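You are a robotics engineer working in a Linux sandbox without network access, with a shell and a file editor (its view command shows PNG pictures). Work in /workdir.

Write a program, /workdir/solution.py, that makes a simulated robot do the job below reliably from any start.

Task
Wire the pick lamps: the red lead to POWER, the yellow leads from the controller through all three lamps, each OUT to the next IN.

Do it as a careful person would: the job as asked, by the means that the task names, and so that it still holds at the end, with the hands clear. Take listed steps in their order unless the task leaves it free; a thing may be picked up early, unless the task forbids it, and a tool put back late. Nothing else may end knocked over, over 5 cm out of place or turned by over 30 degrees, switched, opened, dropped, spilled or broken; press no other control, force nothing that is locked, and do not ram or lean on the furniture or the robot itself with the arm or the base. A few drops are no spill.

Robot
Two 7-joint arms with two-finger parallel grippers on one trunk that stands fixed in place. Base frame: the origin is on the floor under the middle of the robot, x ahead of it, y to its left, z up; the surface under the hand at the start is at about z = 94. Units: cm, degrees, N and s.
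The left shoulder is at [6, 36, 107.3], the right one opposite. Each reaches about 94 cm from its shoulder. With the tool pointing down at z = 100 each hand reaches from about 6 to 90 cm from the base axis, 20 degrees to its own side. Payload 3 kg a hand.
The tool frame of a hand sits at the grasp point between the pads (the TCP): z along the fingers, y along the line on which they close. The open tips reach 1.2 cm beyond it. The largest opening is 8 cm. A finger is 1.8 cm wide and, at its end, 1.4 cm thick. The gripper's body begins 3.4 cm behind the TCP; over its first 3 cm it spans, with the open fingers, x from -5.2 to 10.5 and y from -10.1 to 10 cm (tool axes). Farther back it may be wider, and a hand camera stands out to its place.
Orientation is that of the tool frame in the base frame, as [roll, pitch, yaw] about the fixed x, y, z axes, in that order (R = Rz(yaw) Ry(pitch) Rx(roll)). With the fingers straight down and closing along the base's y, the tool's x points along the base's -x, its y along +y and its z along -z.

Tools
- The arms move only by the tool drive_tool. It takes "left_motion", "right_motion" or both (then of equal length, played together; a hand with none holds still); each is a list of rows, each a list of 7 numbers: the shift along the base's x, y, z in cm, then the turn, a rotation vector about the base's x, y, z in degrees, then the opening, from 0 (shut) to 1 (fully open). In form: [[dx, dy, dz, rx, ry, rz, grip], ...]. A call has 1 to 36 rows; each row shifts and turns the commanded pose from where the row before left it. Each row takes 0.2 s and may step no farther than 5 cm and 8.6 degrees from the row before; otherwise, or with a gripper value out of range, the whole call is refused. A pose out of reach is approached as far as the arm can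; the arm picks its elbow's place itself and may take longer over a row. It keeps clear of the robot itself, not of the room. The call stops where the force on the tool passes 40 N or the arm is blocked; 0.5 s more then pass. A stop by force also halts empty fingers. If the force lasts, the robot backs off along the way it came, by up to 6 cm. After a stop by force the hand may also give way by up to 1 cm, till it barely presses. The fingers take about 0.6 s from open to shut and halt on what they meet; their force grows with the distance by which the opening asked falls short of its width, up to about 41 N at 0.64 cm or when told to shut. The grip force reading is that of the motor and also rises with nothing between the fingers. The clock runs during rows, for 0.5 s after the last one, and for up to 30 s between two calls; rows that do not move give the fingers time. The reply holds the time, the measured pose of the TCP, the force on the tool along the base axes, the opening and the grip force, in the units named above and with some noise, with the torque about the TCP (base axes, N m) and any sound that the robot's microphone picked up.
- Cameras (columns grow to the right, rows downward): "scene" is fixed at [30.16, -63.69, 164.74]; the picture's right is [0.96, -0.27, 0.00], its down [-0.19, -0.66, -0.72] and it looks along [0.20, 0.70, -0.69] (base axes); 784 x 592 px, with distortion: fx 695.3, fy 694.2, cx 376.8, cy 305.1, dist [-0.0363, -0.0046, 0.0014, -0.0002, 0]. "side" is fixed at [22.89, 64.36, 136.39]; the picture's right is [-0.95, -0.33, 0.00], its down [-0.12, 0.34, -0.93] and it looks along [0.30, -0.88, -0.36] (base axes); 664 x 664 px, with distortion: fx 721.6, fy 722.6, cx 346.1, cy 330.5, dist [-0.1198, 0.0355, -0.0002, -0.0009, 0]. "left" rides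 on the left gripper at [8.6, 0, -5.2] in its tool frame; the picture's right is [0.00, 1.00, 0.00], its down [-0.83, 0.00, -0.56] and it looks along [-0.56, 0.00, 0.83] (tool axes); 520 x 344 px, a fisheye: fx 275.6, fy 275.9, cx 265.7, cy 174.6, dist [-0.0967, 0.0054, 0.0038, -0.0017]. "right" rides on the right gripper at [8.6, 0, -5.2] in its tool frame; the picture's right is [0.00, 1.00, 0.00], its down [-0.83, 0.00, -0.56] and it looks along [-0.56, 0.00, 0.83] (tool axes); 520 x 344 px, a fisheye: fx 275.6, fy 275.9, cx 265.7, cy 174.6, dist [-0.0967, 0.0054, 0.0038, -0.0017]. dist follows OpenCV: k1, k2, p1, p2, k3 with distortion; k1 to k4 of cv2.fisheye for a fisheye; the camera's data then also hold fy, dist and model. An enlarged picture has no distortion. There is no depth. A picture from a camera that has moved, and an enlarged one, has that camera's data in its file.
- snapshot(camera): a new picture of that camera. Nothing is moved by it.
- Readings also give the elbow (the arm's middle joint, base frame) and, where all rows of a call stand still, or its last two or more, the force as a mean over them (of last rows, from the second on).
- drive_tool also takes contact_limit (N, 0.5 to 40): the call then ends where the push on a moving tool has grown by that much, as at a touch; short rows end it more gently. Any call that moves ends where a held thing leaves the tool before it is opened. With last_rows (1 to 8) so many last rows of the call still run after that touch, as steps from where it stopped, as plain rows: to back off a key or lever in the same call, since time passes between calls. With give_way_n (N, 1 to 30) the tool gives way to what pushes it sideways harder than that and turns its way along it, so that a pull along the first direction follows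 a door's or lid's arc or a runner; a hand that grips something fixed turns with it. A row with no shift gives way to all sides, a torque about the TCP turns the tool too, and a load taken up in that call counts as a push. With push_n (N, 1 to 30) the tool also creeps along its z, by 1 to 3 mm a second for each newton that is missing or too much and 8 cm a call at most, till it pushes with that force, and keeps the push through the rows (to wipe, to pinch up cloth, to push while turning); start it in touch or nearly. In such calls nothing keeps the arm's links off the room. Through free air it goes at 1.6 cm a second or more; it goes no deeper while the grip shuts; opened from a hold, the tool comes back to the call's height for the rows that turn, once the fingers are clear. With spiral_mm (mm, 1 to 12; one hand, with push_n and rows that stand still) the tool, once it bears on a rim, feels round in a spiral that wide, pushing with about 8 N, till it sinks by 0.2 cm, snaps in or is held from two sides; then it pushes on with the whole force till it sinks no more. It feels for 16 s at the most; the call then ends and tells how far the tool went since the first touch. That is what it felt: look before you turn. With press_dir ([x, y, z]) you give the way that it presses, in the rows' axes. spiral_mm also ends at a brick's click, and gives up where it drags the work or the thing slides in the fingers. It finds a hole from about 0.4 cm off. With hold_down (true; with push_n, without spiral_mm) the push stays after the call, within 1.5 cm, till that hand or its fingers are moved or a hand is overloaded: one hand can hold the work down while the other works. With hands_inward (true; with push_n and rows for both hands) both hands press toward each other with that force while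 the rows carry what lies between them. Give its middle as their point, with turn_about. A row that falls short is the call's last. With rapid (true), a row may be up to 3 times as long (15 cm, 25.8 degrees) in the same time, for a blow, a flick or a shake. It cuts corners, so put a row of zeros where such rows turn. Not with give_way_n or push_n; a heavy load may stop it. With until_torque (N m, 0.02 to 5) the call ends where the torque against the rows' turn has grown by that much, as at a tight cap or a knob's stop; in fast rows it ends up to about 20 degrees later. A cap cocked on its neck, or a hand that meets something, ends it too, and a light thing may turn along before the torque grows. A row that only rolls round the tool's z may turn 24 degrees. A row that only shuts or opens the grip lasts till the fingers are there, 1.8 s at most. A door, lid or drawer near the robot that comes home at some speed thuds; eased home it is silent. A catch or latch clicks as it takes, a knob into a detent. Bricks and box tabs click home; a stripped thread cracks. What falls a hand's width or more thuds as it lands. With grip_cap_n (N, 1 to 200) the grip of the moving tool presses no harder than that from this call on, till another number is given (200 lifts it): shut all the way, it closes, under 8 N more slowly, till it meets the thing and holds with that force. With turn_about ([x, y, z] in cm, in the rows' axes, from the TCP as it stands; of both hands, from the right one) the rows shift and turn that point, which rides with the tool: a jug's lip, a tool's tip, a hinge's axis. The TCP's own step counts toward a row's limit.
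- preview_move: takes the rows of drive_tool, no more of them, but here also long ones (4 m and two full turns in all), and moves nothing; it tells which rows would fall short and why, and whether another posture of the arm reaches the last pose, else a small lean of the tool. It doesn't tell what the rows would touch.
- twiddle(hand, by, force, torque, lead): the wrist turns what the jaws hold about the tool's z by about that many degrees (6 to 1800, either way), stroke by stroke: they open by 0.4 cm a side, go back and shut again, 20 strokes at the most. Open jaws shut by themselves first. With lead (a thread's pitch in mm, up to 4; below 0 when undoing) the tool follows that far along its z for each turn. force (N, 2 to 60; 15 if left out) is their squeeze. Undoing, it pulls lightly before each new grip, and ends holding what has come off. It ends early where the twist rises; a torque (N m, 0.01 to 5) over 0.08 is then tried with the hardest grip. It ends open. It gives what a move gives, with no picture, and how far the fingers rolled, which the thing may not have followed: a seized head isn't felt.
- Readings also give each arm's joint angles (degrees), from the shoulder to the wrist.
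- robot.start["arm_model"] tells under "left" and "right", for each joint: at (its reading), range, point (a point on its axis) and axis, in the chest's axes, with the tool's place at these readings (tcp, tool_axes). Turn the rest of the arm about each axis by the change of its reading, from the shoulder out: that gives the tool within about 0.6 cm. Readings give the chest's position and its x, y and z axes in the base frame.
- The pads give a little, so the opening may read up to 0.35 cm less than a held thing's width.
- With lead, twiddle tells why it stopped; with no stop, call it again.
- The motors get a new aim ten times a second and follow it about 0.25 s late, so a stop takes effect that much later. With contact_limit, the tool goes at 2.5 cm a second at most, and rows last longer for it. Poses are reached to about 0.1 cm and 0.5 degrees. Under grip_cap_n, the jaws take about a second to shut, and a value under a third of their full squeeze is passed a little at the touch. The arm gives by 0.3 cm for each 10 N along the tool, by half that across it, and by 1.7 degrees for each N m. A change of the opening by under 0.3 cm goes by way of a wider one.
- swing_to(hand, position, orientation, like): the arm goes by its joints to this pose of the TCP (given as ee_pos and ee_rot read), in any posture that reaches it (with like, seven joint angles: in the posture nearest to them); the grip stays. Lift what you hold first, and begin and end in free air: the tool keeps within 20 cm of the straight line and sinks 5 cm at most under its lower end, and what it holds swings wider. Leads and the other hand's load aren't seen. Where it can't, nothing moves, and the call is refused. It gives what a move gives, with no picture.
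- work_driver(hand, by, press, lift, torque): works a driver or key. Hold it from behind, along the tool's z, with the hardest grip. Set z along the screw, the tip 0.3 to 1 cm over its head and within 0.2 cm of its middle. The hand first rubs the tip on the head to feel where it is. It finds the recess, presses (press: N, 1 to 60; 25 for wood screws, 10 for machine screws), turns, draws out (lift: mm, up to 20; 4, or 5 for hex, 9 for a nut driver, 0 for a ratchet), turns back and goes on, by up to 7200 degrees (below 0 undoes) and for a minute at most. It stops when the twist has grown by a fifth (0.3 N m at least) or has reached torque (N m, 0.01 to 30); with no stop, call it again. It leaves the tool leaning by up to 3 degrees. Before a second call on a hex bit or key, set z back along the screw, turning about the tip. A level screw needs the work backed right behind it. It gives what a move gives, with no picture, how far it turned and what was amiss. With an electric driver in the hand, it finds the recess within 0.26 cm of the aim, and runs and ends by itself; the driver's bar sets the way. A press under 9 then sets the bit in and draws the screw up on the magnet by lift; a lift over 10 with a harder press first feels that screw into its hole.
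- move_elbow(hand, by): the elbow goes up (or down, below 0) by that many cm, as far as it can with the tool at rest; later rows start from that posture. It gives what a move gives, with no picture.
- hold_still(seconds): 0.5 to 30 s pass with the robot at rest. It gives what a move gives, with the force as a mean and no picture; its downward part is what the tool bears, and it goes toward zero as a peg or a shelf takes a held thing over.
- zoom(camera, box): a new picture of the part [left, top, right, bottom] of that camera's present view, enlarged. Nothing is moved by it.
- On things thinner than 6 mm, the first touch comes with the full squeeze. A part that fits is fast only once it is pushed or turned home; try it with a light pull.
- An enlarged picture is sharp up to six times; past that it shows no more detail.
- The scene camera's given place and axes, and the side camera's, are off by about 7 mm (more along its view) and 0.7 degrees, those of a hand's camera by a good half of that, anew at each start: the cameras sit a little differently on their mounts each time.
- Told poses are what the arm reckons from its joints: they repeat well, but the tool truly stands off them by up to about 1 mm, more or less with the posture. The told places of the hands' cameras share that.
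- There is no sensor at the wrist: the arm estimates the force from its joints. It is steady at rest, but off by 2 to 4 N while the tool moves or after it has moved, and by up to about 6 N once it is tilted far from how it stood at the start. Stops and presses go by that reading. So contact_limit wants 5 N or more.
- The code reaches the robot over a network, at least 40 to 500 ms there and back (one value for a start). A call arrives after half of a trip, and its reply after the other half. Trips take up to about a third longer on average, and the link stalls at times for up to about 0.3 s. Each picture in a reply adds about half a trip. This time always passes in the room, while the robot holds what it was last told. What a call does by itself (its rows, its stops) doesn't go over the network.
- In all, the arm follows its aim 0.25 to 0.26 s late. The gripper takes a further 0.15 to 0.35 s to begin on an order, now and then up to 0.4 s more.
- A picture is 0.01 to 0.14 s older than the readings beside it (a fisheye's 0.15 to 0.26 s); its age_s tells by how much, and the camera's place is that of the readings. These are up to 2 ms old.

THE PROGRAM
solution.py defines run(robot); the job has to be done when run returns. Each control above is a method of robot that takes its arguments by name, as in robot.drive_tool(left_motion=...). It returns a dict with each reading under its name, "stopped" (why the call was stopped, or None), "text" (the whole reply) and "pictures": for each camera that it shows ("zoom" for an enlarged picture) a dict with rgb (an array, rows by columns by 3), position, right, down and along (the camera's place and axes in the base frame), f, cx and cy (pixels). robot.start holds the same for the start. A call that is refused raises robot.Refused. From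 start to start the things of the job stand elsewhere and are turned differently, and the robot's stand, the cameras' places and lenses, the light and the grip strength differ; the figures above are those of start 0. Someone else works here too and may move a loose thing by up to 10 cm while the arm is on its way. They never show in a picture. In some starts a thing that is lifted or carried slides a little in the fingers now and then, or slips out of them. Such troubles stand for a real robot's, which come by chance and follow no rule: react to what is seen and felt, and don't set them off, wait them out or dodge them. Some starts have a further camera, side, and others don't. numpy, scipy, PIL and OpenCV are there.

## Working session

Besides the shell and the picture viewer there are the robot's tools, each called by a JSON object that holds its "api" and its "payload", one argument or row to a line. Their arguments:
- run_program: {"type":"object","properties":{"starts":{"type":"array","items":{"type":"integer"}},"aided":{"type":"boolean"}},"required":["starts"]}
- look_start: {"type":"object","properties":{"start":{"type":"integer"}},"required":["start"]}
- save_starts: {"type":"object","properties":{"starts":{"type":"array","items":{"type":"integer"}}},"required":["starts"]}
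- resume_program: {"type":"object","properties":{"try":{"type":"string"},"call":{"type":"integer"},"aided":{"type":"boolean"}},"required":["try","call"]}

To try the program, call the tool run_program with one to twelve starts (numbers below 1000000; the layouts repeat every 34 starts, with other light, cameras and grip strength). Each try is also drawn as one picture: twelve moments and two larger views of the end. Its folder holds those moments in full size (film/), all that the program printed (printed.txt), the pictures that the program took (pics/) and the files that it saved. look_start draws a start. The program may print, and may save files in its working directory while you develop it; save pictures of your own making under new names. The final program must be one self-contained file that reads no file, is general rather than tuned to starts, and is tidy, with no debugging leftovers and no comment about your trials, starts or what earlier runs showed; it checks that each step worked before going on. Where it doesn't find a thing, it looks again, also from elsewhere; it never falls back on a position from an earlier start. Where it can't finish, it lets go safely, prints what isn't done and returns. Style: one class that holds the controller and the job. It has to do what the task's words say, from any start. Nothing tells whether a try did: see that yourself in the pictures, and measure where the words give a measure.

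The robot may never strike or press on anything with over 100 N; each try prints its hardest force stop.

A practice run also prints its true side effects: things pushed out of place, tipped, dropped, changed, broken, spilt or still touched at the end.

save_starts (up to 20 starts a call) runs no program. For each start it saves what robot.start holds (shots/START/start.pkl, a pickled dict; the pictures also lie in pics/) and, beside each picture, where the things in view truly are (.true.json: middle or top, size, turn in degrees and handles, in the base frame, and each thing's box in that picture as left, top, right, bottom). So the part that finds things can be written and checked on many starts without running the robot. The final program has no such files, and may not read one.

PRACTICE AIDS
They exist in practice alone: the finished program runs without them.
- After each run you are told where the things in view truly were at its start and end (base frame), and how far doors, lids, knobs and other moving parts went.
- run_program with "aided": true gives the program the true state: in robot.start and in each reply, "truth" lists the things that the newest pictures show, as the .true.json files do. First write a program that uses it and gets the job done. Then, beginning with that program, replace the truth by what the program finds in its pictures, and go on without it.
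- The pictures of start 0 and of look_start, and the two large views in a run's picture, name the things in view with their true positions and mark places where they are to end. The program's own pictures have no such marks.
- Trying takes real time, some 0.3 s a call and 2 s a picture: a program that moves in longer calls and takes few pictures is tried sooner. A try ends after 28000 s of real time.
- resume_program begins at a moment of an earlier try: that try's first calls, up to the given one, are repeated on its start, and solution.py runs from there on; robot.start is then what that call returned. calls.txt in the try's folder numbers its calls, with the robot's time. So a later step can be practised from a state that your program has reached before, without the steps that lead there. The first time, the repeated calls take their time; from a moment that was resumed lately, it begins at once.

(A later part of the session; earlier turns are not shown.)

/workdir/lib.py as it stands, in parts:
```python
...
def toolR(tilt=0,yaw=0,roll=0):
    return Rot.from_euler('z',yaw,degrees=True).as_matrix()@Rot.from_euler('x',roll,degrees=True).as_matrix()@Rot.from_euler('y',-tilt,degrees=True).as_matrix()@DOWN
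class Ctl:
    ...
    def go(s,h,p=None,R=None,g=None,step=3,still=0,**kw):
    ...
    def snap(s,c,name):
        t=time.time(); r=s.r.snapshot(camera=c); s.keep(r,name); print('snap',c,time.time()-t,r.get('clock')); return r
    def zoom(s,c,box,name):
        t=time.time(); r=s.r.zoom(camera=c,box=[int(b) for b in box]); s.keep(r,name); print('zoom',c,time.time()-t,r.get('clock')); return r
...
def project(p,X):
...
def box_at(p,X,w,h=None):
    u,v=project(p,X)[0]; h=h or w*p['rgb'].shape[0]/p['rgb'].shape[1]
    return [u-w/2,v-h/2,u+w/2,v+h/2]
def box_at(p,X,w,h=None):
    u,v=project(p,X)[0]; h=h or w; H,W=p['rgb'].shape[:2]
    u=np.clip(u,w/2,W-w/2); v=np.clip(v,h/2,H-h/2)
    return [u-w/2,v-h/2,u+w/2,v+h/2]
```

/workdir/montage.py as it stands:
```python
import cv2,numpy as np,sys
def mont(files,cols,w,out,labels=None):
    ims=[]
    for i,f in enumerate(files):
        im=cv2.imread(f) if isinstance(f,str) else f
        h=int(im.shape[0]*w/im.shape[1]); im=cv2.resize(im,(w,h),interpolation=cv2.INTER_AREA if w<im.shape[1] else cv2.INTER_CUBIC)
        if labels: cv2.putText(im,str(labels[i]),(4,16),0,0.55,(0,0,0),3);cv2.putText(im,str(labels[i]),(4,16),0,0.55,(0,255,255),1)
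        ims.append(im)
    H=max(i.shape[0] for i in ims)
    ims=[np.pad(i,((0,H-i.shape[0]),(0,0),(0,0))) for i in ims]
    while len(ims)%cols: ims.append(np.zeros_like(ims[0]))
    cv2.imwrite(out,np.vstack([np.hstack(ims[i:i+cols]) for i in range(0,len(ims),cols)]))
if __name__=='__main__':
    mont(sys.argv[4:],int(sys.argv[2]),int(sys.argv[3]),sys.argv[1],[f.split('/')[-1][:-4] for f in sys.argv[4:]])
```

```bash
cd /workdir; grep -E "^go right \[ *(63|58\. +-37\. +9[45])" runs/009_start0/log.txt | cut -c1-230;  grep -m1 -A22 "go right \[ *63" runs/009_start0/log.txt | grep -v left_
```

```text
go right [ 63.3  -15.45  98.3 ] -> [59.04, -15.45, 98.37] rot [179.9, 0.1, 179.9] F [-0.2, 0.2, -0.2] M [-0.04, 0.19, 0.04] op 1.61 gf 0.1 t 9.1 stop stopped in row 7 (right hand): the force on the tool changed by as much as was a
go right [ 63.3  -15.45  98.3 ] -> [60.39, -15.47, 98.26] rot [179.9, 14.8, -180.0] F [-1.4, 0.6, 0.3] M [-0.08, -0.08, 0.2] op 1.61 gf 0.0 t 16.2 stop stopped in row 12 (right hand): the force on the tool changed by as much as wa
go right [ 63.3  -15.45  98.3 ] -> [62.0, -15.45, 98.44] rot [-179.8, 24.5, -179.8] F [-1.9, 0.6, 2.2] M [-0.21, -0.42, 0.1] op 1.61 gf 0.0 t 24.6 stop stopped in row 18 (right hand): the force on the tool changed by as much as wa
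go right [ 63.3  -15.45  98.3 ] -> [62.68, -15.43, 98.29] rot [-180.0, 30.2, -179.9] F [-1.1, -1.5, -0.2] M [0.1, -0.16, 0.23] op 1.61 gf 0.1 t 33.4 stop stopped in row 20 (right hand): the force on the tool changed by as much as 
go right [ 58. -37.  95.] -> [57.97, -36.86, 95.47] rot [-179.6, 34.2, 179.9] F [2.1, 1.2, 0.3] M [0.05, 0.07, 0.12] op 1.6 gf 0.0 t 44.5 stop stopped in row 20 (right hand): the force on the tool changed by as much as was asked; 
go right [ 58. -37.  95.] -> [57.99, -37.1, 96.7] rot [179.6, 41.9, 179.8] F [-3.1, 0.9, 5.1] M [-0.35, 0.57, 0.09] op 1.61 gf 0.1 t 52.5 stop stopped in row 16 (right hand): the force on the tool changed by as much as was asked; 
go right [ 58.  -37.   94.5] -> [58.03, -36.99, 95.22] rot [179.9, 0.2, -179.9] F [0.8, -1.0, 1.2] M [0.08, 0.08, 0.06] op 1.61 gf 0.1 t 60.6 stop stopped in row 17 (right hand): the force on the tool changed by as much as was ask
go right [ 58.  -37.   94.5] -> [57.96, -37.0, 95.48] rot [-179.6, 24.1, -179.6] F [-0.1, 1.2, 0.4] M [-0.04, -0.05, 0.09] op 1.61 gf 0.1 t 69.2 stop stopped in row 16 (right hand): the force on the tool changed by as much as was 
go right [ 63.3  -15.45  98.3 ] -> [59.04, -15.45, 98.37] rot [179.9, 0.1, 179.9] F [-0.2, 0.2, -0.2] M [-0.04, 0.19, 0.04] op 1.61 gf 0.1 t 9.1 stop stopped in row 7 (right hand): the force on the tool changed by as much as was asked; the commanded pose now lies on the row's line, as far along as the tool got wall 2.7 pics []
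clock: 9.1
right_ee_pos: [59.04, -15.45, 98.37]
right_ee_rot: [179.9, 0.1, 179.9]
right_ft_force: [-0.2, 0.2, -0.2]
right_moment: [-0.04, 0.19, 0.04]
right_opening: 1.61
right_grasp_force: 0.1
right_joint angles: [10.5, 9.4, 10.9, 120.4, -2.2, 50.3, 22.8]
right_elbow: [18.71, -32.12, 137.11]
right joints allow a turn about the tool's z of: [100.0, -230.0]
chest position: [0.01, -0.01, 107.29]
chest axes: [[1.0, 0.0, 0.0], [0.0, 1.0, 0.0], [0.0, 0.0, 1.0]]
stopped in row 7 (right hand): the force on the tool changed by as much as was asked; the commanded pose now lies on the row's line, as far along as the tool got
go right [ 57.   -15.45  99.  ] -> [57.0, -15.5, 98.91] rot [179.9, 0.1, 179.9] F [1.4, 1.9, -0.8] M [-0.27, 0.1, 0.14] op 1.61 gf 0.0 t 10.2 stop None wall 1.1 pics []
```

```bash
cd /workdir; cat > solution.py <<'E'
import sys,os
sys.path.insert(0,'/workdir')
from lib import *
OFF=np.array([0,6.4,13.3,19.7,26.6,33.0,39.9])
def plugs(rep): return [t for t in rep['truth'] if 'plug' in t['name']] if isinstance(rep['truth'],list) else [t for t in rep['truth']['things'] if 'plug' in t['name']]
def run(robot):
    sys.stdout=open('log.txt','w',buffering=1)
    c=Ctl(robot); h='left'
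    c.go('right',[42,-40,125])
    side=robot.start['pictures']['side']; scene=robot.start['pictures']['scene']
    def truth():
        r=c.snap('scene','t'); P=plugs(r)
        for t in P: print('  T',t['name'],t['centre'],t['yaw'],t['tilt'],t['foot_top_z'])
        return P
    def do(P,yaw,i,slow):
        a=np.radians(yaw); u=np.array([np.cos(a),np.sin(a),0])
        G=np.array([P[0],P[1],95.62])-0.7*u
        c.go(h,G+[0,0,6],toolR(30,yaw),g=0.33)
        c.go(h,G,step=1.5)
        c.zoom(h,[195,204,335,344],f'open{i}')
        c.go(h,g=0,still=2)
        c.zoom(h,[195,204,335,344],f'shut{i}')
        c.go(h,G+[0,0,2.7],step=1)
        S=np.array([64.25-2.2,11.15-OFF[i],97.5+0.82])
        c.go(h,S-[2.5,0,0],toolR(30),step=1.5,still=2)
        c.snap(h,f'pre{i}')
        c.zoom(h,[195,204,335,344],f'prez{i}')
        c.zoom('side',box_at(side,S,120),f'side{i}')
        if slow:
            for d in np.arange(-1.3,0.35,0.1):
                L=c.go(h,S+[d,0,0],still=2)
                if abs(L[h+'_ft_force'][0])>25 or L['stopped']: break
            print(L['text'][-300:])
        else:
            L=c.go(h,S+[0.5,0,0],step=0.2,contact_limit=20); 
        c.zoom('side',box_at(side,S,120),f'sidein{i}')
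        truth()
        if slow:
            p=c.p[h].copy()
            for d in (0.1,0.2,0.3,0.4,0.5,0.6,0.7):
                L=c.go(h,p-[d,0,0],still=2)
            c.go(h,p,still=2)
        c.go(h,g=0.33,still=2)
        c.go(h,c.p[h]+[-2,0,3.5]);c.go(h,c.p[h]+[-6,0,8],toolR(0))
        c.zoom('side',box_at(side,S,120),f'sideout{i}')
        c.snap(h,f'after{i}')
        return truth()
    P=do([58.0,10.9],4,0,True)
    P=do([55.4,5.6],-1,1,False)
    q=min([t for t in P if t['centre'][2]<96],key=lambda t:abs(t['centre'][1]+3))
    P=do(q['centre'],q['yaw']+90,2,False)
E
```

```text
(no output)
```

{"api": "run_program", "payload": {
  "starts": [0],
  "aided": true
}}

```text
start 0: the program ran to its end; ended at 110 s after 82 calls; force stops 0; side effects: none; picture: runs/010_start0/film.png
truly, at the start (base frame, cm): red lead middle [51.9, 15.7, 94.4]; red plug middle [58.0, 10.9, 94.8], turned -86.0 degrees; yellow lead middle [47.0, 1.8, 94.3]; yellow plug middle [55.4, 5.6, 94.8], turned -91.0 degrees; yellow plug middle [55.3, -2.4, 94.8], turned -91.0 degrees; yellow lead middle [44.9, -12.1, 94.3]; yellow plug middle [53.6, -9.1, 94.8], turned -97.0 degrees; yellow plug middle [52.7, -17.1, 94.8], turned -97.0 degrees; yellow lead middle [44.2, -23.7, 94.3]; yellow plug middle [53.5, -23.2, 94.8], turned -112.0 degrees; yellow plug middle [50.5, -30.6, 94.8], turned -112.0 degrees; terminal power switch middle [68.0, -44.0, 115.8], turned to 30.0 degrees (shut -30.0, open 30.0); dish lid middle [81.0, -25.8, 111.6], turned -90.0 degrees; pumpkin slice middle [80.8, -25.6, 108.5], turned -90.0 degrees; next order key middle [68.4, -52.5, 116.2], slid to -0.0 (shut 0.0, open 0.3); long dish middle [81.0, -25.6, 108.7], turned -90.0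 degrees
truly, at the end (base frame, cm): red lead middle [54.0, 14.7, 95.1]; red plug middle [62.7, 11.2, 97.6], turned -90.0 degrees; yellow lead middle [54.5, 1.4, 96.6]; yellow plug middle [62.8, 4.8, 97.6], turned -90.0 degrees; yellow plug middle [62.8, -2.1, 97.6], turned -90.0 degrees; yellow lead middle [44.9, -12.1, 94.3]; yellow plug middle [53.6, -9.1, 94.8], turned -97.0 degrees; yellow plug middle [52.7, -17.1, 94.8], turned -97.0 degrees; yellow lead middle [44.2, -23.7, 94.3]; yellow plug middle [53.5, -23.2, 94.8], turned -112.0 degrees; yellow plug middle [50.5, -30.6, 94.8], turned -112.0 degrees; terminal power switch middle [68.0, -44.0, 115.8], turned to 30.0 degrees (shut -30.0, open 30.0); top tool drawer unit drawer middle [62.5, 4.7, 81.9], slid to 0.0 (shut 0.0, open 48.0); next order key middle [68.4, -52.5, 116.2], slid to -0.0 (shut 0.0, open 0.3); cancel key middle [68.4, -59.0, 116.2], slid to -0.0 (shut 0.0, open 0.3); pumpkin slice middle [80.8, -25.6, 108.5], turned -90.0 degrees
truly, parts that move: terminal power switch turns from -30 (shut) to 30 (open) degrees: 30 at the start, 30 to 30 on the way, 30 at the end; next order key slides from 0 (shut) to 3 (open) mm: -0 at the start, -0 to -0 on the way, -0 at the end; cancel key slides from 0 (shut) to 3 (open) mm: -0 at the start, -0 to -0 on the way, -0 at the end; top tool drawer unit drawer slides from 0 (shut) to 480 (open) mm: 0 at the start, 0 to 0 on the way, 0 at the end; second tool drawer unit drawer slides from 0 (shut) to 480 (open) mm: 0 at the start, 0 to 0 on the way, 0 at the end
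```

```bash
cd /workdir; grep -vE "^(zoom|snap|right|left|chest|clock)" runs/010_start0/log.txt | sed -e 's/go left//; s/wall.*//; s/stop None//; s/rot //' | cut -c1-170
```

```text
go right [ 42. -40. 125.] -> [42.0, -40.03, 124.96] [179.9, 0.0, 179.9] F [-0.9, 1.1, -0.3] M [-0.23, -0.18, 0.1] op 7.99 gf 0.1 t 2.1  
 [ 57.3   10.85 101.62] -> [57.26, 10.8, 101.57] [179.6, 30.0, -176.2] F [-0.3, 2.0, -1.8] M [-0.23, -0.13, -0.34] op 2.66 gf 0.0 t 4.8  
 [57.3  10.85 95.62] -> [57.29, 10.87, 95.57] [179.6, 29.9, -176.3] F [0.4, 2.1, -0.9] M [-0.29, -0.04, -0.23] op 2.66 gf 0.1 t 6.5  
 [57.3  10.85 95.62] -> [57.3, 10.87, 95.58] [179.6, 29.9, -176.3] F [0.1, 2.4, -0.7] M [-0.31, -0.07, -0.25] op 1.53 gf 41.0 t 9.4  
 [57.3  10.85 98.32] -> [57.31, 10.9, 98.27] [179.6, 29.9, -176.3] F [-0.1, 1.4, -2.4] M [-0.14, -0.31, -0.28] op 1.53 gf 40.8 t 11.5  
 [59.55 11.15 98.32] -> [59.5, 11.18, 98.28] [-179.9, 30.2, -179.9] F [-0.5, 0.5, -0.8] M [-0.19, -0.01, -0.1] op 1.53 gf 41.2 t 13.2  
 [60.75 11.15 98.32] -> [60.73, 11.16, 98.27] [-179.9, 30.2, -179.9] F [-0.6, 2.1, -1.1] M [-0.27, -0.07, -0.28] op 1.53 gf 41.1 t 16.5  
 [60.85 11.15 98.32] -> [60.83, 11.17, 98.25] [-179.9, 30.2, -179.8] F [-0.4, 1.5, -1.3] M [-0.2, -0.01, -0.22] op 1.53 gf 40.7 t 18.0  
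 [60.95 11.15 98.32] -> [60.94, 11.15, 98.27] [-179.9, 30.2, -179.8] F [-0.2, 1.3, -1.5] M [-0.16, -0.04, -0.22] op 1.53 gf 40.9 t 19.5  
 [61.05 11.15 98.32] -> [61.05, 11.19, 98.27] [-179.9, 30.2, -179.8] F [-1.4, 1.7, -1.0] M [-0.19, -0.14, -0.23] op 1.53 gf 41.6 t 21.0  
 [61.15 11.15 98.32] -> [61.14, 11.16, 98.31] [-179.9, 30.2, -179.8] F [-3.2, 2.9, 2.6] M [-0.2, -0.31, -0.16] op 1.53 gf 41.0 t 22.4  
 [61.25 11.15 98.32] -> [61.19, 11.17, 98.31] [180.0, 30.2, -179.8] F [-1.3, 2.1, 0.1] M [-0.16, -0.16, -0.19] op 1.53 gf 40.9 t 23.9  
 [61.35 11.15 98.32] -> [61.26, 11.18, 98.35] [180.0, 30.1, -179.8] F [-2.6, 2.4, -1.0] M [-0.2, -0.14, -0.15] op 1.53 gf 41.1 t 25.4  
 [61.45 11.15 98.32] -> [61.36, 11.15, 98.34] [180.0, 30.1, -179.8] F [-3.5, 3.8, -0.6] M [-0.29, -0.06, -0.17] op 1.53 gf 41.0 t 26.9  
 [61.55 11.15 98.32] -> [61.41, 11.18, 98.33] [180.0, 30.1, -179.8] F [-4.8, 3.8, -0.3] M [-0.29, -0.05, -0.19] op 1.53 gf 40.3 t 28.4  
 [61.65 11.15 98.32] -> [61.48, 11.16, 98.32] [180.0, 30.1, -179.9] F [-5.3, 2.8, -0.1] M [-0.34, -0.04, -0.25] op 1.53 gf 40.9 t 30.0  
 [61.75 11.15 98.32] -> [61.51, 11.17, 98.32] [179.9, 30.0, 179.9] F [-6.4, 2.6, 0.3] M [-0.3, -0.02, -0.24] op 1.53 gf 40.9 t 31.4  
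 [61.85 11.15 98.32] -> [61.58, 11.16, 98.35] [179.8, 30.0, 179.9] F [-8.0, 2.8, 0.6] M [-0.22, 0.02, -0.18] op 1.53 gf 40.8 t 32.9  
 [61.95 11.15 98.32] -> [61.61, 11.16, 98.35] [179.8, 29.9, 179.9] F [-9.0, 3.1, 0.7] M [-0.23, 0.05, -0.21] op 1.53 gf 41.2 t 34.5  
 [62.05 11.15 98.32] -> [61.66, 11.18, 98.37] [179.8, 29.9, -180.0] F [-11.3, 3.3, 0.4] M [-0.15, 0.04, -0.16] op 1.53 gf 41.0 t 36.0  
 [62.15 11.15 98.32] -> [61.82, 11.17, 98.34] [179.8, 30.0, 180.0] F [-9.3, 3.6, 1.5] M [-0.12, -0.07, -0.21] op 1.53 gf 40.4 t 37.5  
 [62.25 11.15 98.32] -> [62.02, 11.19, 98.34] [179.8, 30.0, 180.0] F [-9.4, 3.5, 1.1] M [-0.13, -0.09, -0.17] op 1.53 gf 41.1 t 38.9  
 [62.35 11.15 98.32] -> [62.07, 11.19, 98.35] [179.8, 29.9, -180.0] F [-9.7, 3.1, -0.3] M [-0.18, -0.04, -0.19] op 1.53 gf 40.8 t 40.5  
  T red plug [62.8, 11.2, 97.6] -90.0 91 [96.8, 98.4]
  T yellow plug [55.4, 5.6, 94.8] -91.0 90 [94.0, 95.6]
  T yellow plug [55.3, -2.4, 94.8] -91.0 90 [94.0, 95.6]
  T yellow plug [53.6, -9.1, 94.8] -97.0 90 [94.0, 95.6]
  T yellow plug [52.7, -17.1, 94.8] -97.0 90 [94.0, 95.6]
  T yellow plug [53.5, -23.2, 94.8] -112.0 90 [94.0, 95.6]
  T yellow plug [50.5, -30.6, 94.8] -112.0 90 [94.0, 95.6]
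 [62.25 11.15 98.32] -> [62.07, 11.19, 98.34] [179.8, 30.1, -180.0] F [-8.1, 4.7, 1.1] M [-0.24, -0.08, -0.18] op 1.53 gf 40.8 t 43.1  
 [62.15 11.15 98.32] -> [62.07, 11.19, 98.35] [179.8, 30.0, 180.0] F [-4.6, 3.1, -1.0] M [-0.24, -0.05, -0.22] op 1.53 gf 40.8 t 44.7  
 [62.05 11.15 98.32] -> [62.07, 11.19, 98.34] [180.0, 30.2, -180.0] F [-0.8, 2.1, 1.8] M [-0.2, -0.16, -0.26] op 1.53 gf 40.2 t 46.2  
 [61.95 11.15 98.32] -> [62.07, 11.2, 98.34] [180.0, 30.2, -180.0] F [3.2, 0.7, 0.1] M [-0.23, -0.13, -0.31] op 1.53 gf 41.3 t 47.7  
 [61.85 11.15 98.32] -> [62.07, 11.19, 98.33] [180.0, 30.2, -179.9] F [6.8, 1.1, 0.2] M [-0.23, -0.13, -0.3] op 1.53 gf 41.1 t 49.2  
 [61.75 11.15 98.32] -> [62.01, 11.2, 98.33] [-179.9, 30.3, -179.9] F [8.1, 0.5, 0.1] M [-0.23, -0.12, -0.33] op 1.53 gf 41.1 t 50.7  
 [61.65 11.15 98.32] -> [61.87, 11.19, 98.32] [-179.9, 30.3, -179.9] F [9.0, 0.5, 0.4] M [-0.23, -0.11, -0.29] op 1.53 gf 41.5 t 52.2  
 [62.35 11.15 98.32] -> [62.01, 11.16, 98.33] [179.8, 30.0, 180.0] F [-8.1, 2.9, 2.1] M [-0.15, 0.01, -0.13] op 1.53 gf 41.1 t 53.6  
 [62.35 11.15 98.32] -> [62.01, 11.17, 98.33] [180.0, 30.1, -180.0] F [0.0, 0.9, -0.5] M [-0.1, -0.02, -0.21] op 2.62 gf 0.1 t 55.8  
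 [ 60.35  11.15 101.82] -> [60.33, 11.19, 101.67] [180.0, 30.1, -180.0] F [0.1, 1.3, -1.7] M [-0.17, -0.12, -0.2] op 2.62 gf 0.1 t 57.1  
 [ 54.35  11.15 109.82] -> [54.33, 11.14, 109.75] [-179.8, 0.0, 179.9] F [0.3, 0.6, -0.2] M [-0.12, 0.01, -0.06] op 2.62 gf 0.0 t 59.0  
  T red plug [62.7, 11.2, 97.6] -90.0 91 [96.7, 98.4]
  T yellow plug [55.4, 5.6, 94.8] -91.0 90 [94.0, 95.6]
  T yellow plug [55.3, -2.4, 94.8] -91.0 90 [94.0, 95.6]
  T yellow plug [53.6, -9.1, 94.8] -97.0 90 [94.0, 95.6]
  T yellow plug [52.7, -17.1, 94.8] -97.0 90 [94.0, 95.6]
  T yellow plug [53.5, -23.2, 94.8] -112.0 90 [94.0, 95.6]
  T yellow plug [50.5, -30.6, 94.8] -112.0 90 [94.0, 95.6]
 [ 54.7    5.61 101.62] -> [54.7, 5.65, 101.62] [179.9, 29.9, 179.1] F [-0.8, 2.3, -0.8] M [-0.25, -0.08, -0.27] op 2.62 gf 0.1 t 62.9  
 [54.7   5.61 95.62] -> [54.62, 5.58, 95.59] [180.0, 29.9, 179.0] F [-0.3, 1.1, -2.0] M [-0.16, -0.07, -0.25] op 2.62 gf 0.1 t 64.6  
 [54.7   5.61 95.62] -> [54.67, 5.67, 95.56] [180.0, 29.8, 179.0] F [-0.3, 1.0, -1.0] M [-0.11, -0.06, -0.21] op 1.53 gf 41.0 t 67.1  
 [54.7   5.61 98.32] -> [54.67, 5.67, 98.24] [179.9, 29.8, 179.0] F [0.0, 1.7, -1.3] M [-0.24, -0.14, -0.23] op 1.53 gf 41.3 t 69.1  
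 [59.55  4.75 98.32] -> [59.54, 4.79, 98.21] [180.0, 30.2, 179.9] F [-0.2, 1.3, -1.3] M [-0.24, -0.13, -0.28] op 1.53 gf 40.8 t 71.2  
 [62.55  4.75 98.32] -> [62.03, 4.78, 98.33] [179.8, 30.0, 179.9] F [-15.5, 6.8, 1.5] M [-0.19, -0.08, -0.24] op 1.53 gf 41.3 t 76.9  
  T red plug [62.7, 11.2, 97.6] -90.0 91 [96.7, 98.4]
  T yellow plug [62.8, 4.8, 97.6] -90.0 90 [96.8, 98.4]
  T yellow plug [57.7, -4.2, 94.8] -111.0 90 [94.0, 95.6]
  T yellow plug [53.6, -9.1, 94.8] -97.0 90 [94.0, 95.6]
  T yellow plug [52.7, -17.1, 94.8] -97.0 90 [94.0, 95.6]
  T yellow plug [53.5, -23.2, 94.8] -112.0 90 [94.0, 95.6]
  T yellow plug [50.5, -30.6, 94.8] -112.0 90 [94.0, 95.6]
 [62.55  4.75 98.32] -> [62.09, 4.72, 98.27] [179.8, 29.9, 179.9] F [-0.6, 2.0, -1.1] M [-0.2, -0.11, -0.27] op 2.62 gf 0.1 t 80.4  
 [ 60.55   4.75 101.82] -> [60.53, 4.82, 101.75] [179.8, 29.9, 179.9] F [0.9, 1.1, -1.8] M [-0.16, -0.05, -0.18] op 2.62 gf 0.1 t 81.7  
 [ 54.55   4.75 109.82] -> [54.5, 4.74, 109.73] [179.9, 0.3, 179.9] F [-0.8, 0.3, -0.2] M [0.01, -0.04, -0.11] op 2.62 gf 0.0 t 83.6  
  T red plug [62.7, 11.2, 97.6] -90.0 91 [96.7, 98.4]
  T yellow plug [62.8, 4.8, 97.6] -90.0 90 [96.8, 98.4]
  T yellow plug [57.7, -4.2, 94.8] -111.0 90 [94.0, 95.6]
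  T yellow plug [53.6, -9.1, 94.8] -97.0 90 [94.0, 95.6]
  T yellow plug [52.7, -17.1, 94.8] -97.0 90 [94.0, 95.6]
  T yellow plug [53.5, -23.2, 94.8] -112.0 90 [94.0, 95.6]
  T yellow plug [50.5, -30.6, 94.8] -112.0 90 [94.0, 95.6]
 [ 57.05  -3.95 101.62] -> [57.06, -3.94, 101.62] [179.9, 29.8, 158.9] F [-0.3, 1.5, -1.3] M [-0.21, -0.06, -0.23] op 2.62 gf 0.1 t 87.9  
 [57.05 -3.95 95.62] -> [57.12, -3.88, 95.62] [179.9, 29.8, 159.0] F [-0.2, 1.5, -1.2] M [-0.14, -0.04, -0.18] op 2.62 gf 0.0 t 89.6  
 [57.05 -3.95 95.62] -> [57.11, -3.9, 95.62] [-180.0, 29.8, 159.0] F [-0.3, 1.2, -1.1] M [-0.12, -0.09, -0.18] op 1.53 gf 40.8 t 92.2  
 [57.05 -3.95 98.32] -> [57.1, -3.88, 98.25] [179.9, 29.8, 159.0] F [-0.3, 1.6, -2.4] M [-0.26, -0.09, -0.26] op 1.53 gf 40.9 t 94.3  
 [59.55 -2.15 98.32] -> [59.53, -2.15, 98.31] [179.7, 30.0, 179.6] F [-0.5, 1.9, -1.2] M [-0.1, -0.15, -0.31] op 1.53 gf 41.5 t 96.4  
 [62.55 -2.15 98.32] -> [62.03, -2.14, 98.4] [179.6, 29.8, 179.7] F [-16.6, 6.8, 2.0] M [-0.19, -0.15, -0.14] op 1.53 gf 41.3 t 102.0  
  T red plug [62.7, 11.2, 97.6] -90.0 91 [96.7, 98.4]
  T yellow plug [62.8, 4.8, 97.6] -90.0 90 [96.8, 98.4]
  T yellow plug [62.8, -2.1, 97.6] -90.0 90 [96.8, 98.4]
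  T yellow plug [53.6, -9.1, 94.8] -97.0 90 [94.0, 95.6]
  T yellow plug [52.7, -17.1, 94.8] -97.0 90 [94.0, 95.6]
  T yellow plug [53.5, -23.2, 94.8] -112.0 90 [94.0, 95.6]
  T yellow plug [50.5, -30.6, 94.8] -112.0 90 [94.0, 95.6]
 [62.55 -2.15 98.32] -> [62.15, -2.14, 98.4] [179.6, 29.8, 179.8] F [-0.8, 1.5, -1.1] M [-0.22, -0.13, -0.33] op 2.62 gf 0.1 t 105.3  
 [ 60.55  -2.15 101.82] -> [60.52, -2.12, 101.76] [179.7, 30.0, 179.7] F [0.3, 2.2, -1.5] M [-0.16, -0.12, -0.4] op 2.62 gf 0.0 t 106.6  
 [ 54.55  -2.15 109.82] -> [54.52, -2.15, 109.81] [179.9, 0.3, 179.8] F [0.2, 0.2, -0.8] M [0.0, -0.06, 0.01] op 2.62 gf 0.0 t 108.5  
  T red plug [62.7, 11.2, 97.6] -90.0 91 [96.7, 98.4]
  T yellow plug [62.8, 4.8, 97.6] -90.0 90 [96.8, 98.4]
  T yellow plug [62.8, -2.1, 97.6] -90.0 90 [96.8, 98.4]
  T yellow plug [53.6, -9.1, 94.8] -97.0 90 [94.0, 95.6]
  T yellow plug [52.7, -17.1, 94.8] -97.0 90 [94.0, 95.6]
  T yellow plug [53.5, -23.2, 94.8] -112.0 90 [94.0, 95.6]
  T yellow plug [50.5, -30.6, 94.8] -112.0 90 [94.0, 95.6]
```

```bash
cd /workdir; python3 - <<'E'
from m1 import L
from montage import mont
ns=['open0','shut0','prez0','prez1','pre1','sidein1','after2','sideout2']
mont([L(n,'runs/010_start0')['rgb'][...,::-1].copy() for n in ns],4,480,'v/a.png',ns)
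E
```

```text
(no output)
```

View /workdir/v/a.png

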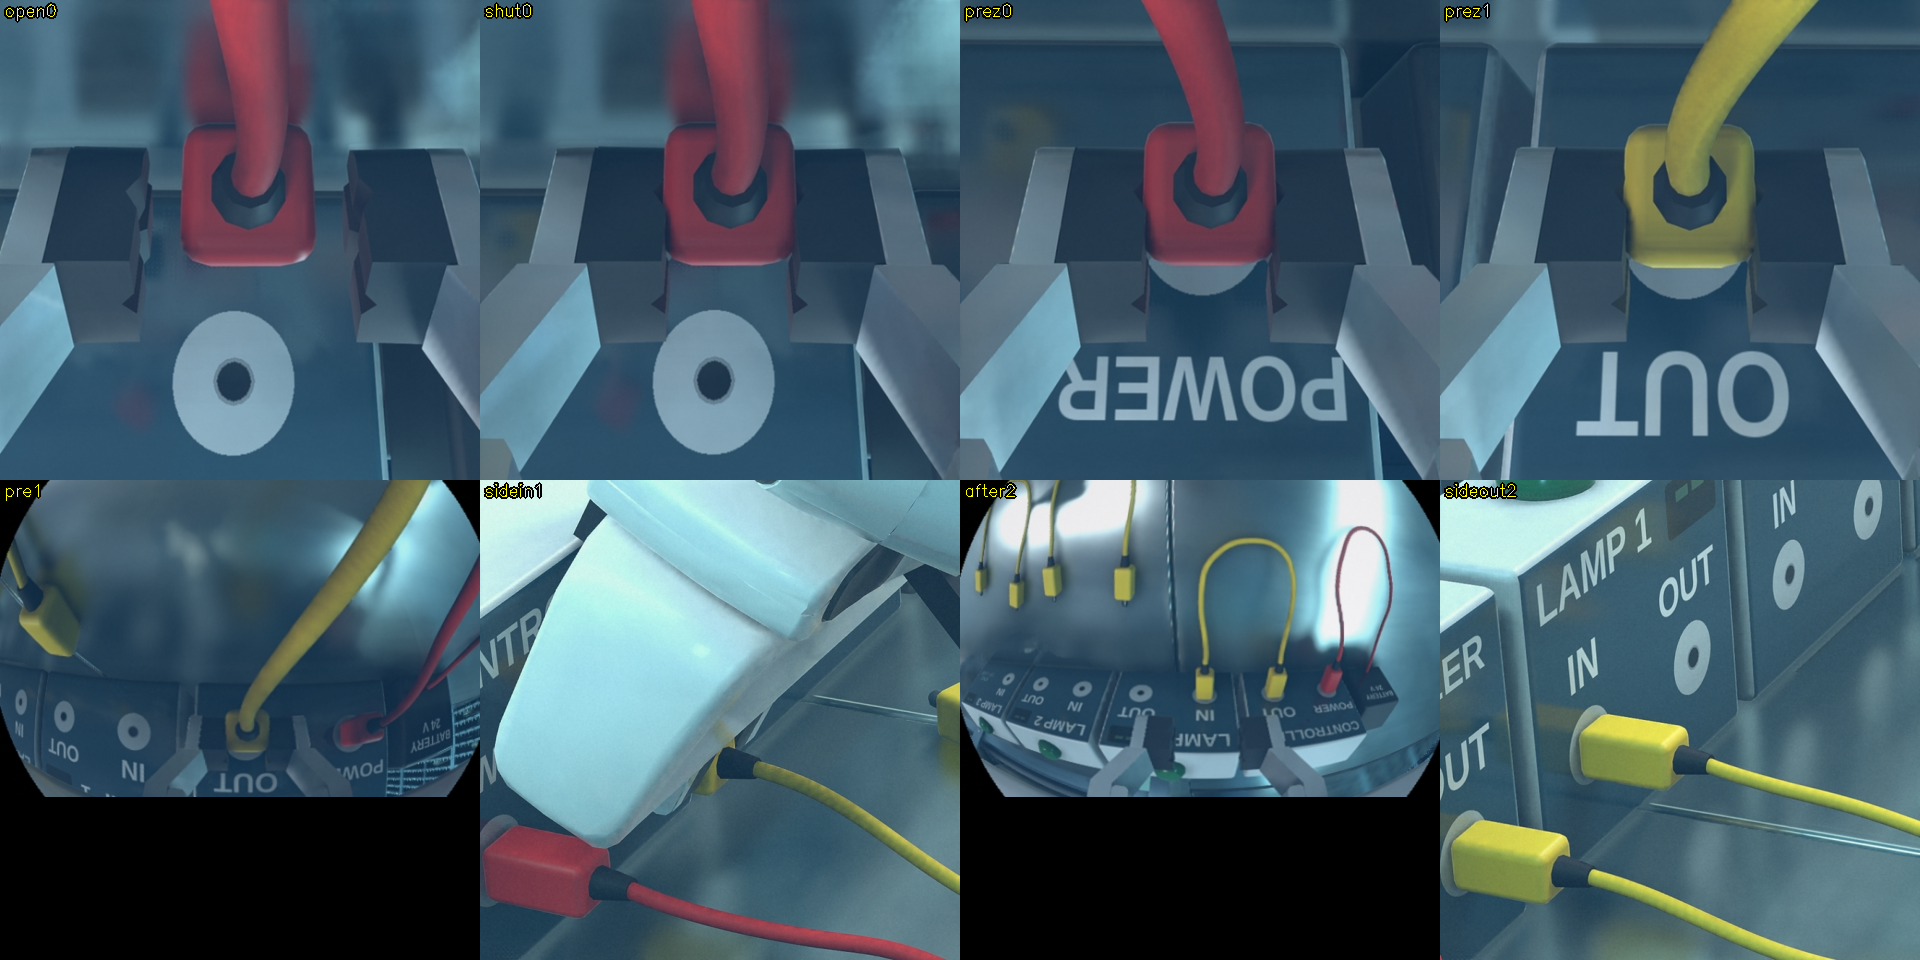

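```bash
cd /workdir; cat > m4.py <<'E'
from m2 import *
rows=[]
for i in range(34):
    s=pickle.load(open(f'shots/{i}/start.pkl','rb'))
    for h in('left','right'):
        p=s['pictures'][h]; im=p['rgb'].astype(np.float32)
        T=json.load(open(f'shots/{i}/pics/000_{h}.true.json'))['things']
        col={'r':[],'y':[]}
        for t in T:
            if 'plug' in t['name']:
                u,v=project(p,t['centre'])[0]
                if 10<u<510 and 10<v<334:
                    w=im[int(v)-6:int(v)+7,int(u)-6:int(u)+7].reshape(-1,3); k=np.argsort(w[:,2]-w[:,0])[:25]
                    col[t['name'][0]].append(np.median(w[k],0))
        bg=im[20:200,100:420].reshape(-1,3)
        q=np.percentile(np.log((bg[:,0]+10)/(bg[:,2]+10)),[5,50,90])
        if h=='left' : print(i,h,'y',np.median(col['y'],0).astype(int) if col['y'] else None,'r',np.median(col['r'],0).astype(int) if col['r'] else None,'bg',np.median(bg,0).astype(int),q.round(2),'hand',im[336:342,200:320].mean((0,1)).astype(int))
E
python3 m4.py
```

```text
0 left y [175 178 113] r [141  64  82] bg [ 86 129 147] [-0.71 -0.48 -0.  ] hand [ 72 114 135]
1 left y [175 175  97] r [165  74  89] bg [ 86 121 138] [-0.73 -0.45  0.  ] hand [ 96 151 174]
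2 left y [179 179 103] r [156  73  89] bg [ 88 134 152] [-0.71 -0.48  0.01] hand [ 47  92 116]
3 left y [210 209 100] r [185  78  93] bg [ 86 124 142] [-0.76 -0.48  0.  ] hand [ 83 134 153]
4 left y [216 212 102] r [186  83 101] bg [ 93 134 150] [-0.76 -0.45  0.  ] hand [ 91 145 168]
5 left y [172 173 109] r [146  66  84] bg [ 89 127 145] [-0.71 -0.44  0.02] hand [ 67 107 128]
6 left y [183 175  79] r [165  67  79] bg [ 66  97 112] [-0.96 -0.54  0.06] hand [ 57  99 115]
7 left y [178 181  89] r [152  67  82] bg [ 77 112 127] [-0.79 -0.47  0.  ] hand [ 73 124 143]
8 left y [169 174  99] r [148  68  84] bg [ 80 125 145] [-0.76 -0.51 -0.02] hand [ 42  87 112]
9 left y [182 188 100] r [164  78  97] bg [ 91 137 159] [-0.78 -0.48  0.  ] hand [ 63 120 149]
10 left y [156 161  90] r [142  66  84] bg [ 85 126 146] [-0.74 -0.48 -0.02] hand [ 41  81 105]
11 left y [183 188 102] r [160  76  95] bg [ 86 132 154] [-0.78 -0.51  0.  ] hand [ 93 140 161]
12 left y [210 215 123] r [179  81  98] bg [ 94 136 155] [-0.79 -0.48  0.  ] hand [ 65 117 142]
13 left y [147 154  96] r None bg [ 75 119 140] [-0.76 -0.52 -0.03] hand [ 58 100 120]
14 left y [164 163  84] r [147  67  81] bg [ 80 110 123] [-0.75 -0.46  0.02] hand [ 52  95 114]
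15 left y [167 171  92] r [156  71  93] bg [ 80 118 144] [-0.79 -0.54 -0.  ] hand [ 72 121 150]
16 left y [168 169  87] r [156  68  83] bg [ 81 116 132] [-0.73 -0.46  0.02] hand [ 84 122 137]
17 left y [171 177  83] r [157  70  86] bg [ 71 109 125] [-0.92 -0.54 -0.  ] hand [ 74 121 140]
18 left y [191 190  94] r [168  73  90] bg [ 84 119 135] [-0.77 -0.46  0.  ] hand [ 73 120 138]
19 left y [204 202  98] r [188  78  94] bg [ 84 123 141] [-0.85 -0.5   0.  ] hand [ 88 135 153]
20 left y [183 185 110] r [158  74  91] bg [ 84 125 146] [-0.78 -0.5   0.  ] hand [ 76 123 146]
21 left y [174 177  88] r [165  75  88] bg [ 90 128 139] [-0.68 -0.45  0.  ] hand [ 71 123 141]
22 left y [189 183 101] r [155  68  84] bg [ 95 138 152] [-0.66 -0.41  0.  ] hand [ 58 107 132]
23 left y [179 176  88] r [154  68  83] bg [ 83 115 129] [-0.75 -0.43  0.03] hand [ 50  93 115]
24 left y [206 201  93] r [189  76  92] bg [ 82 122 137] [-0.92 -0.51  0.  ] hand [ 83 132 151]
25 left y [173 176  94] r [152  65  82] bg [ 83 121 140] [-0.74 -0.47 -0.02] hand [ 64 103 122]
26 left y [178 184  98] r [166  74  92] bg [ 81 117 138] [-0.82 -0.52  0.  ] hand [ 76 123 146]
27 left y [169 174  93] r [152  66  82] bg [ 86 130 150] [-0.73 -0.48 -0.02] hand [ 78 123 143]
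28 left y [223 208  97] r [205  78  90] bg [ 99 133 146] [-0.73 -0.35  0.  ] hand [ 90 133 147]
29 left y [153 158  87] r [143  67  83] bg [ 79 112 129] [-0.8  -0.5  -0.02] hand [ 74 116 135]
30 left y [210 211  96] r [188  81  97] bg [ 84 126 142] [-0.86 -0.5   0.  ] hand [ 78 130 151]
31 left y [179 177  89] r [157  65  79] bg [ 85 120 134] [-0.72 -0.42  0.01] hand [ 79 123 137]
32 left y [175 180  99] r [148  67  87] bg [ 89 137 161] [-0.74 -0.5   0.  ] hand [ 53 102 131]
33 left y [181 175  88] r [170  73  88] bg [ 86 125 143] [-0.75 -0.45  0.02] hand [ 92 139 159]
```

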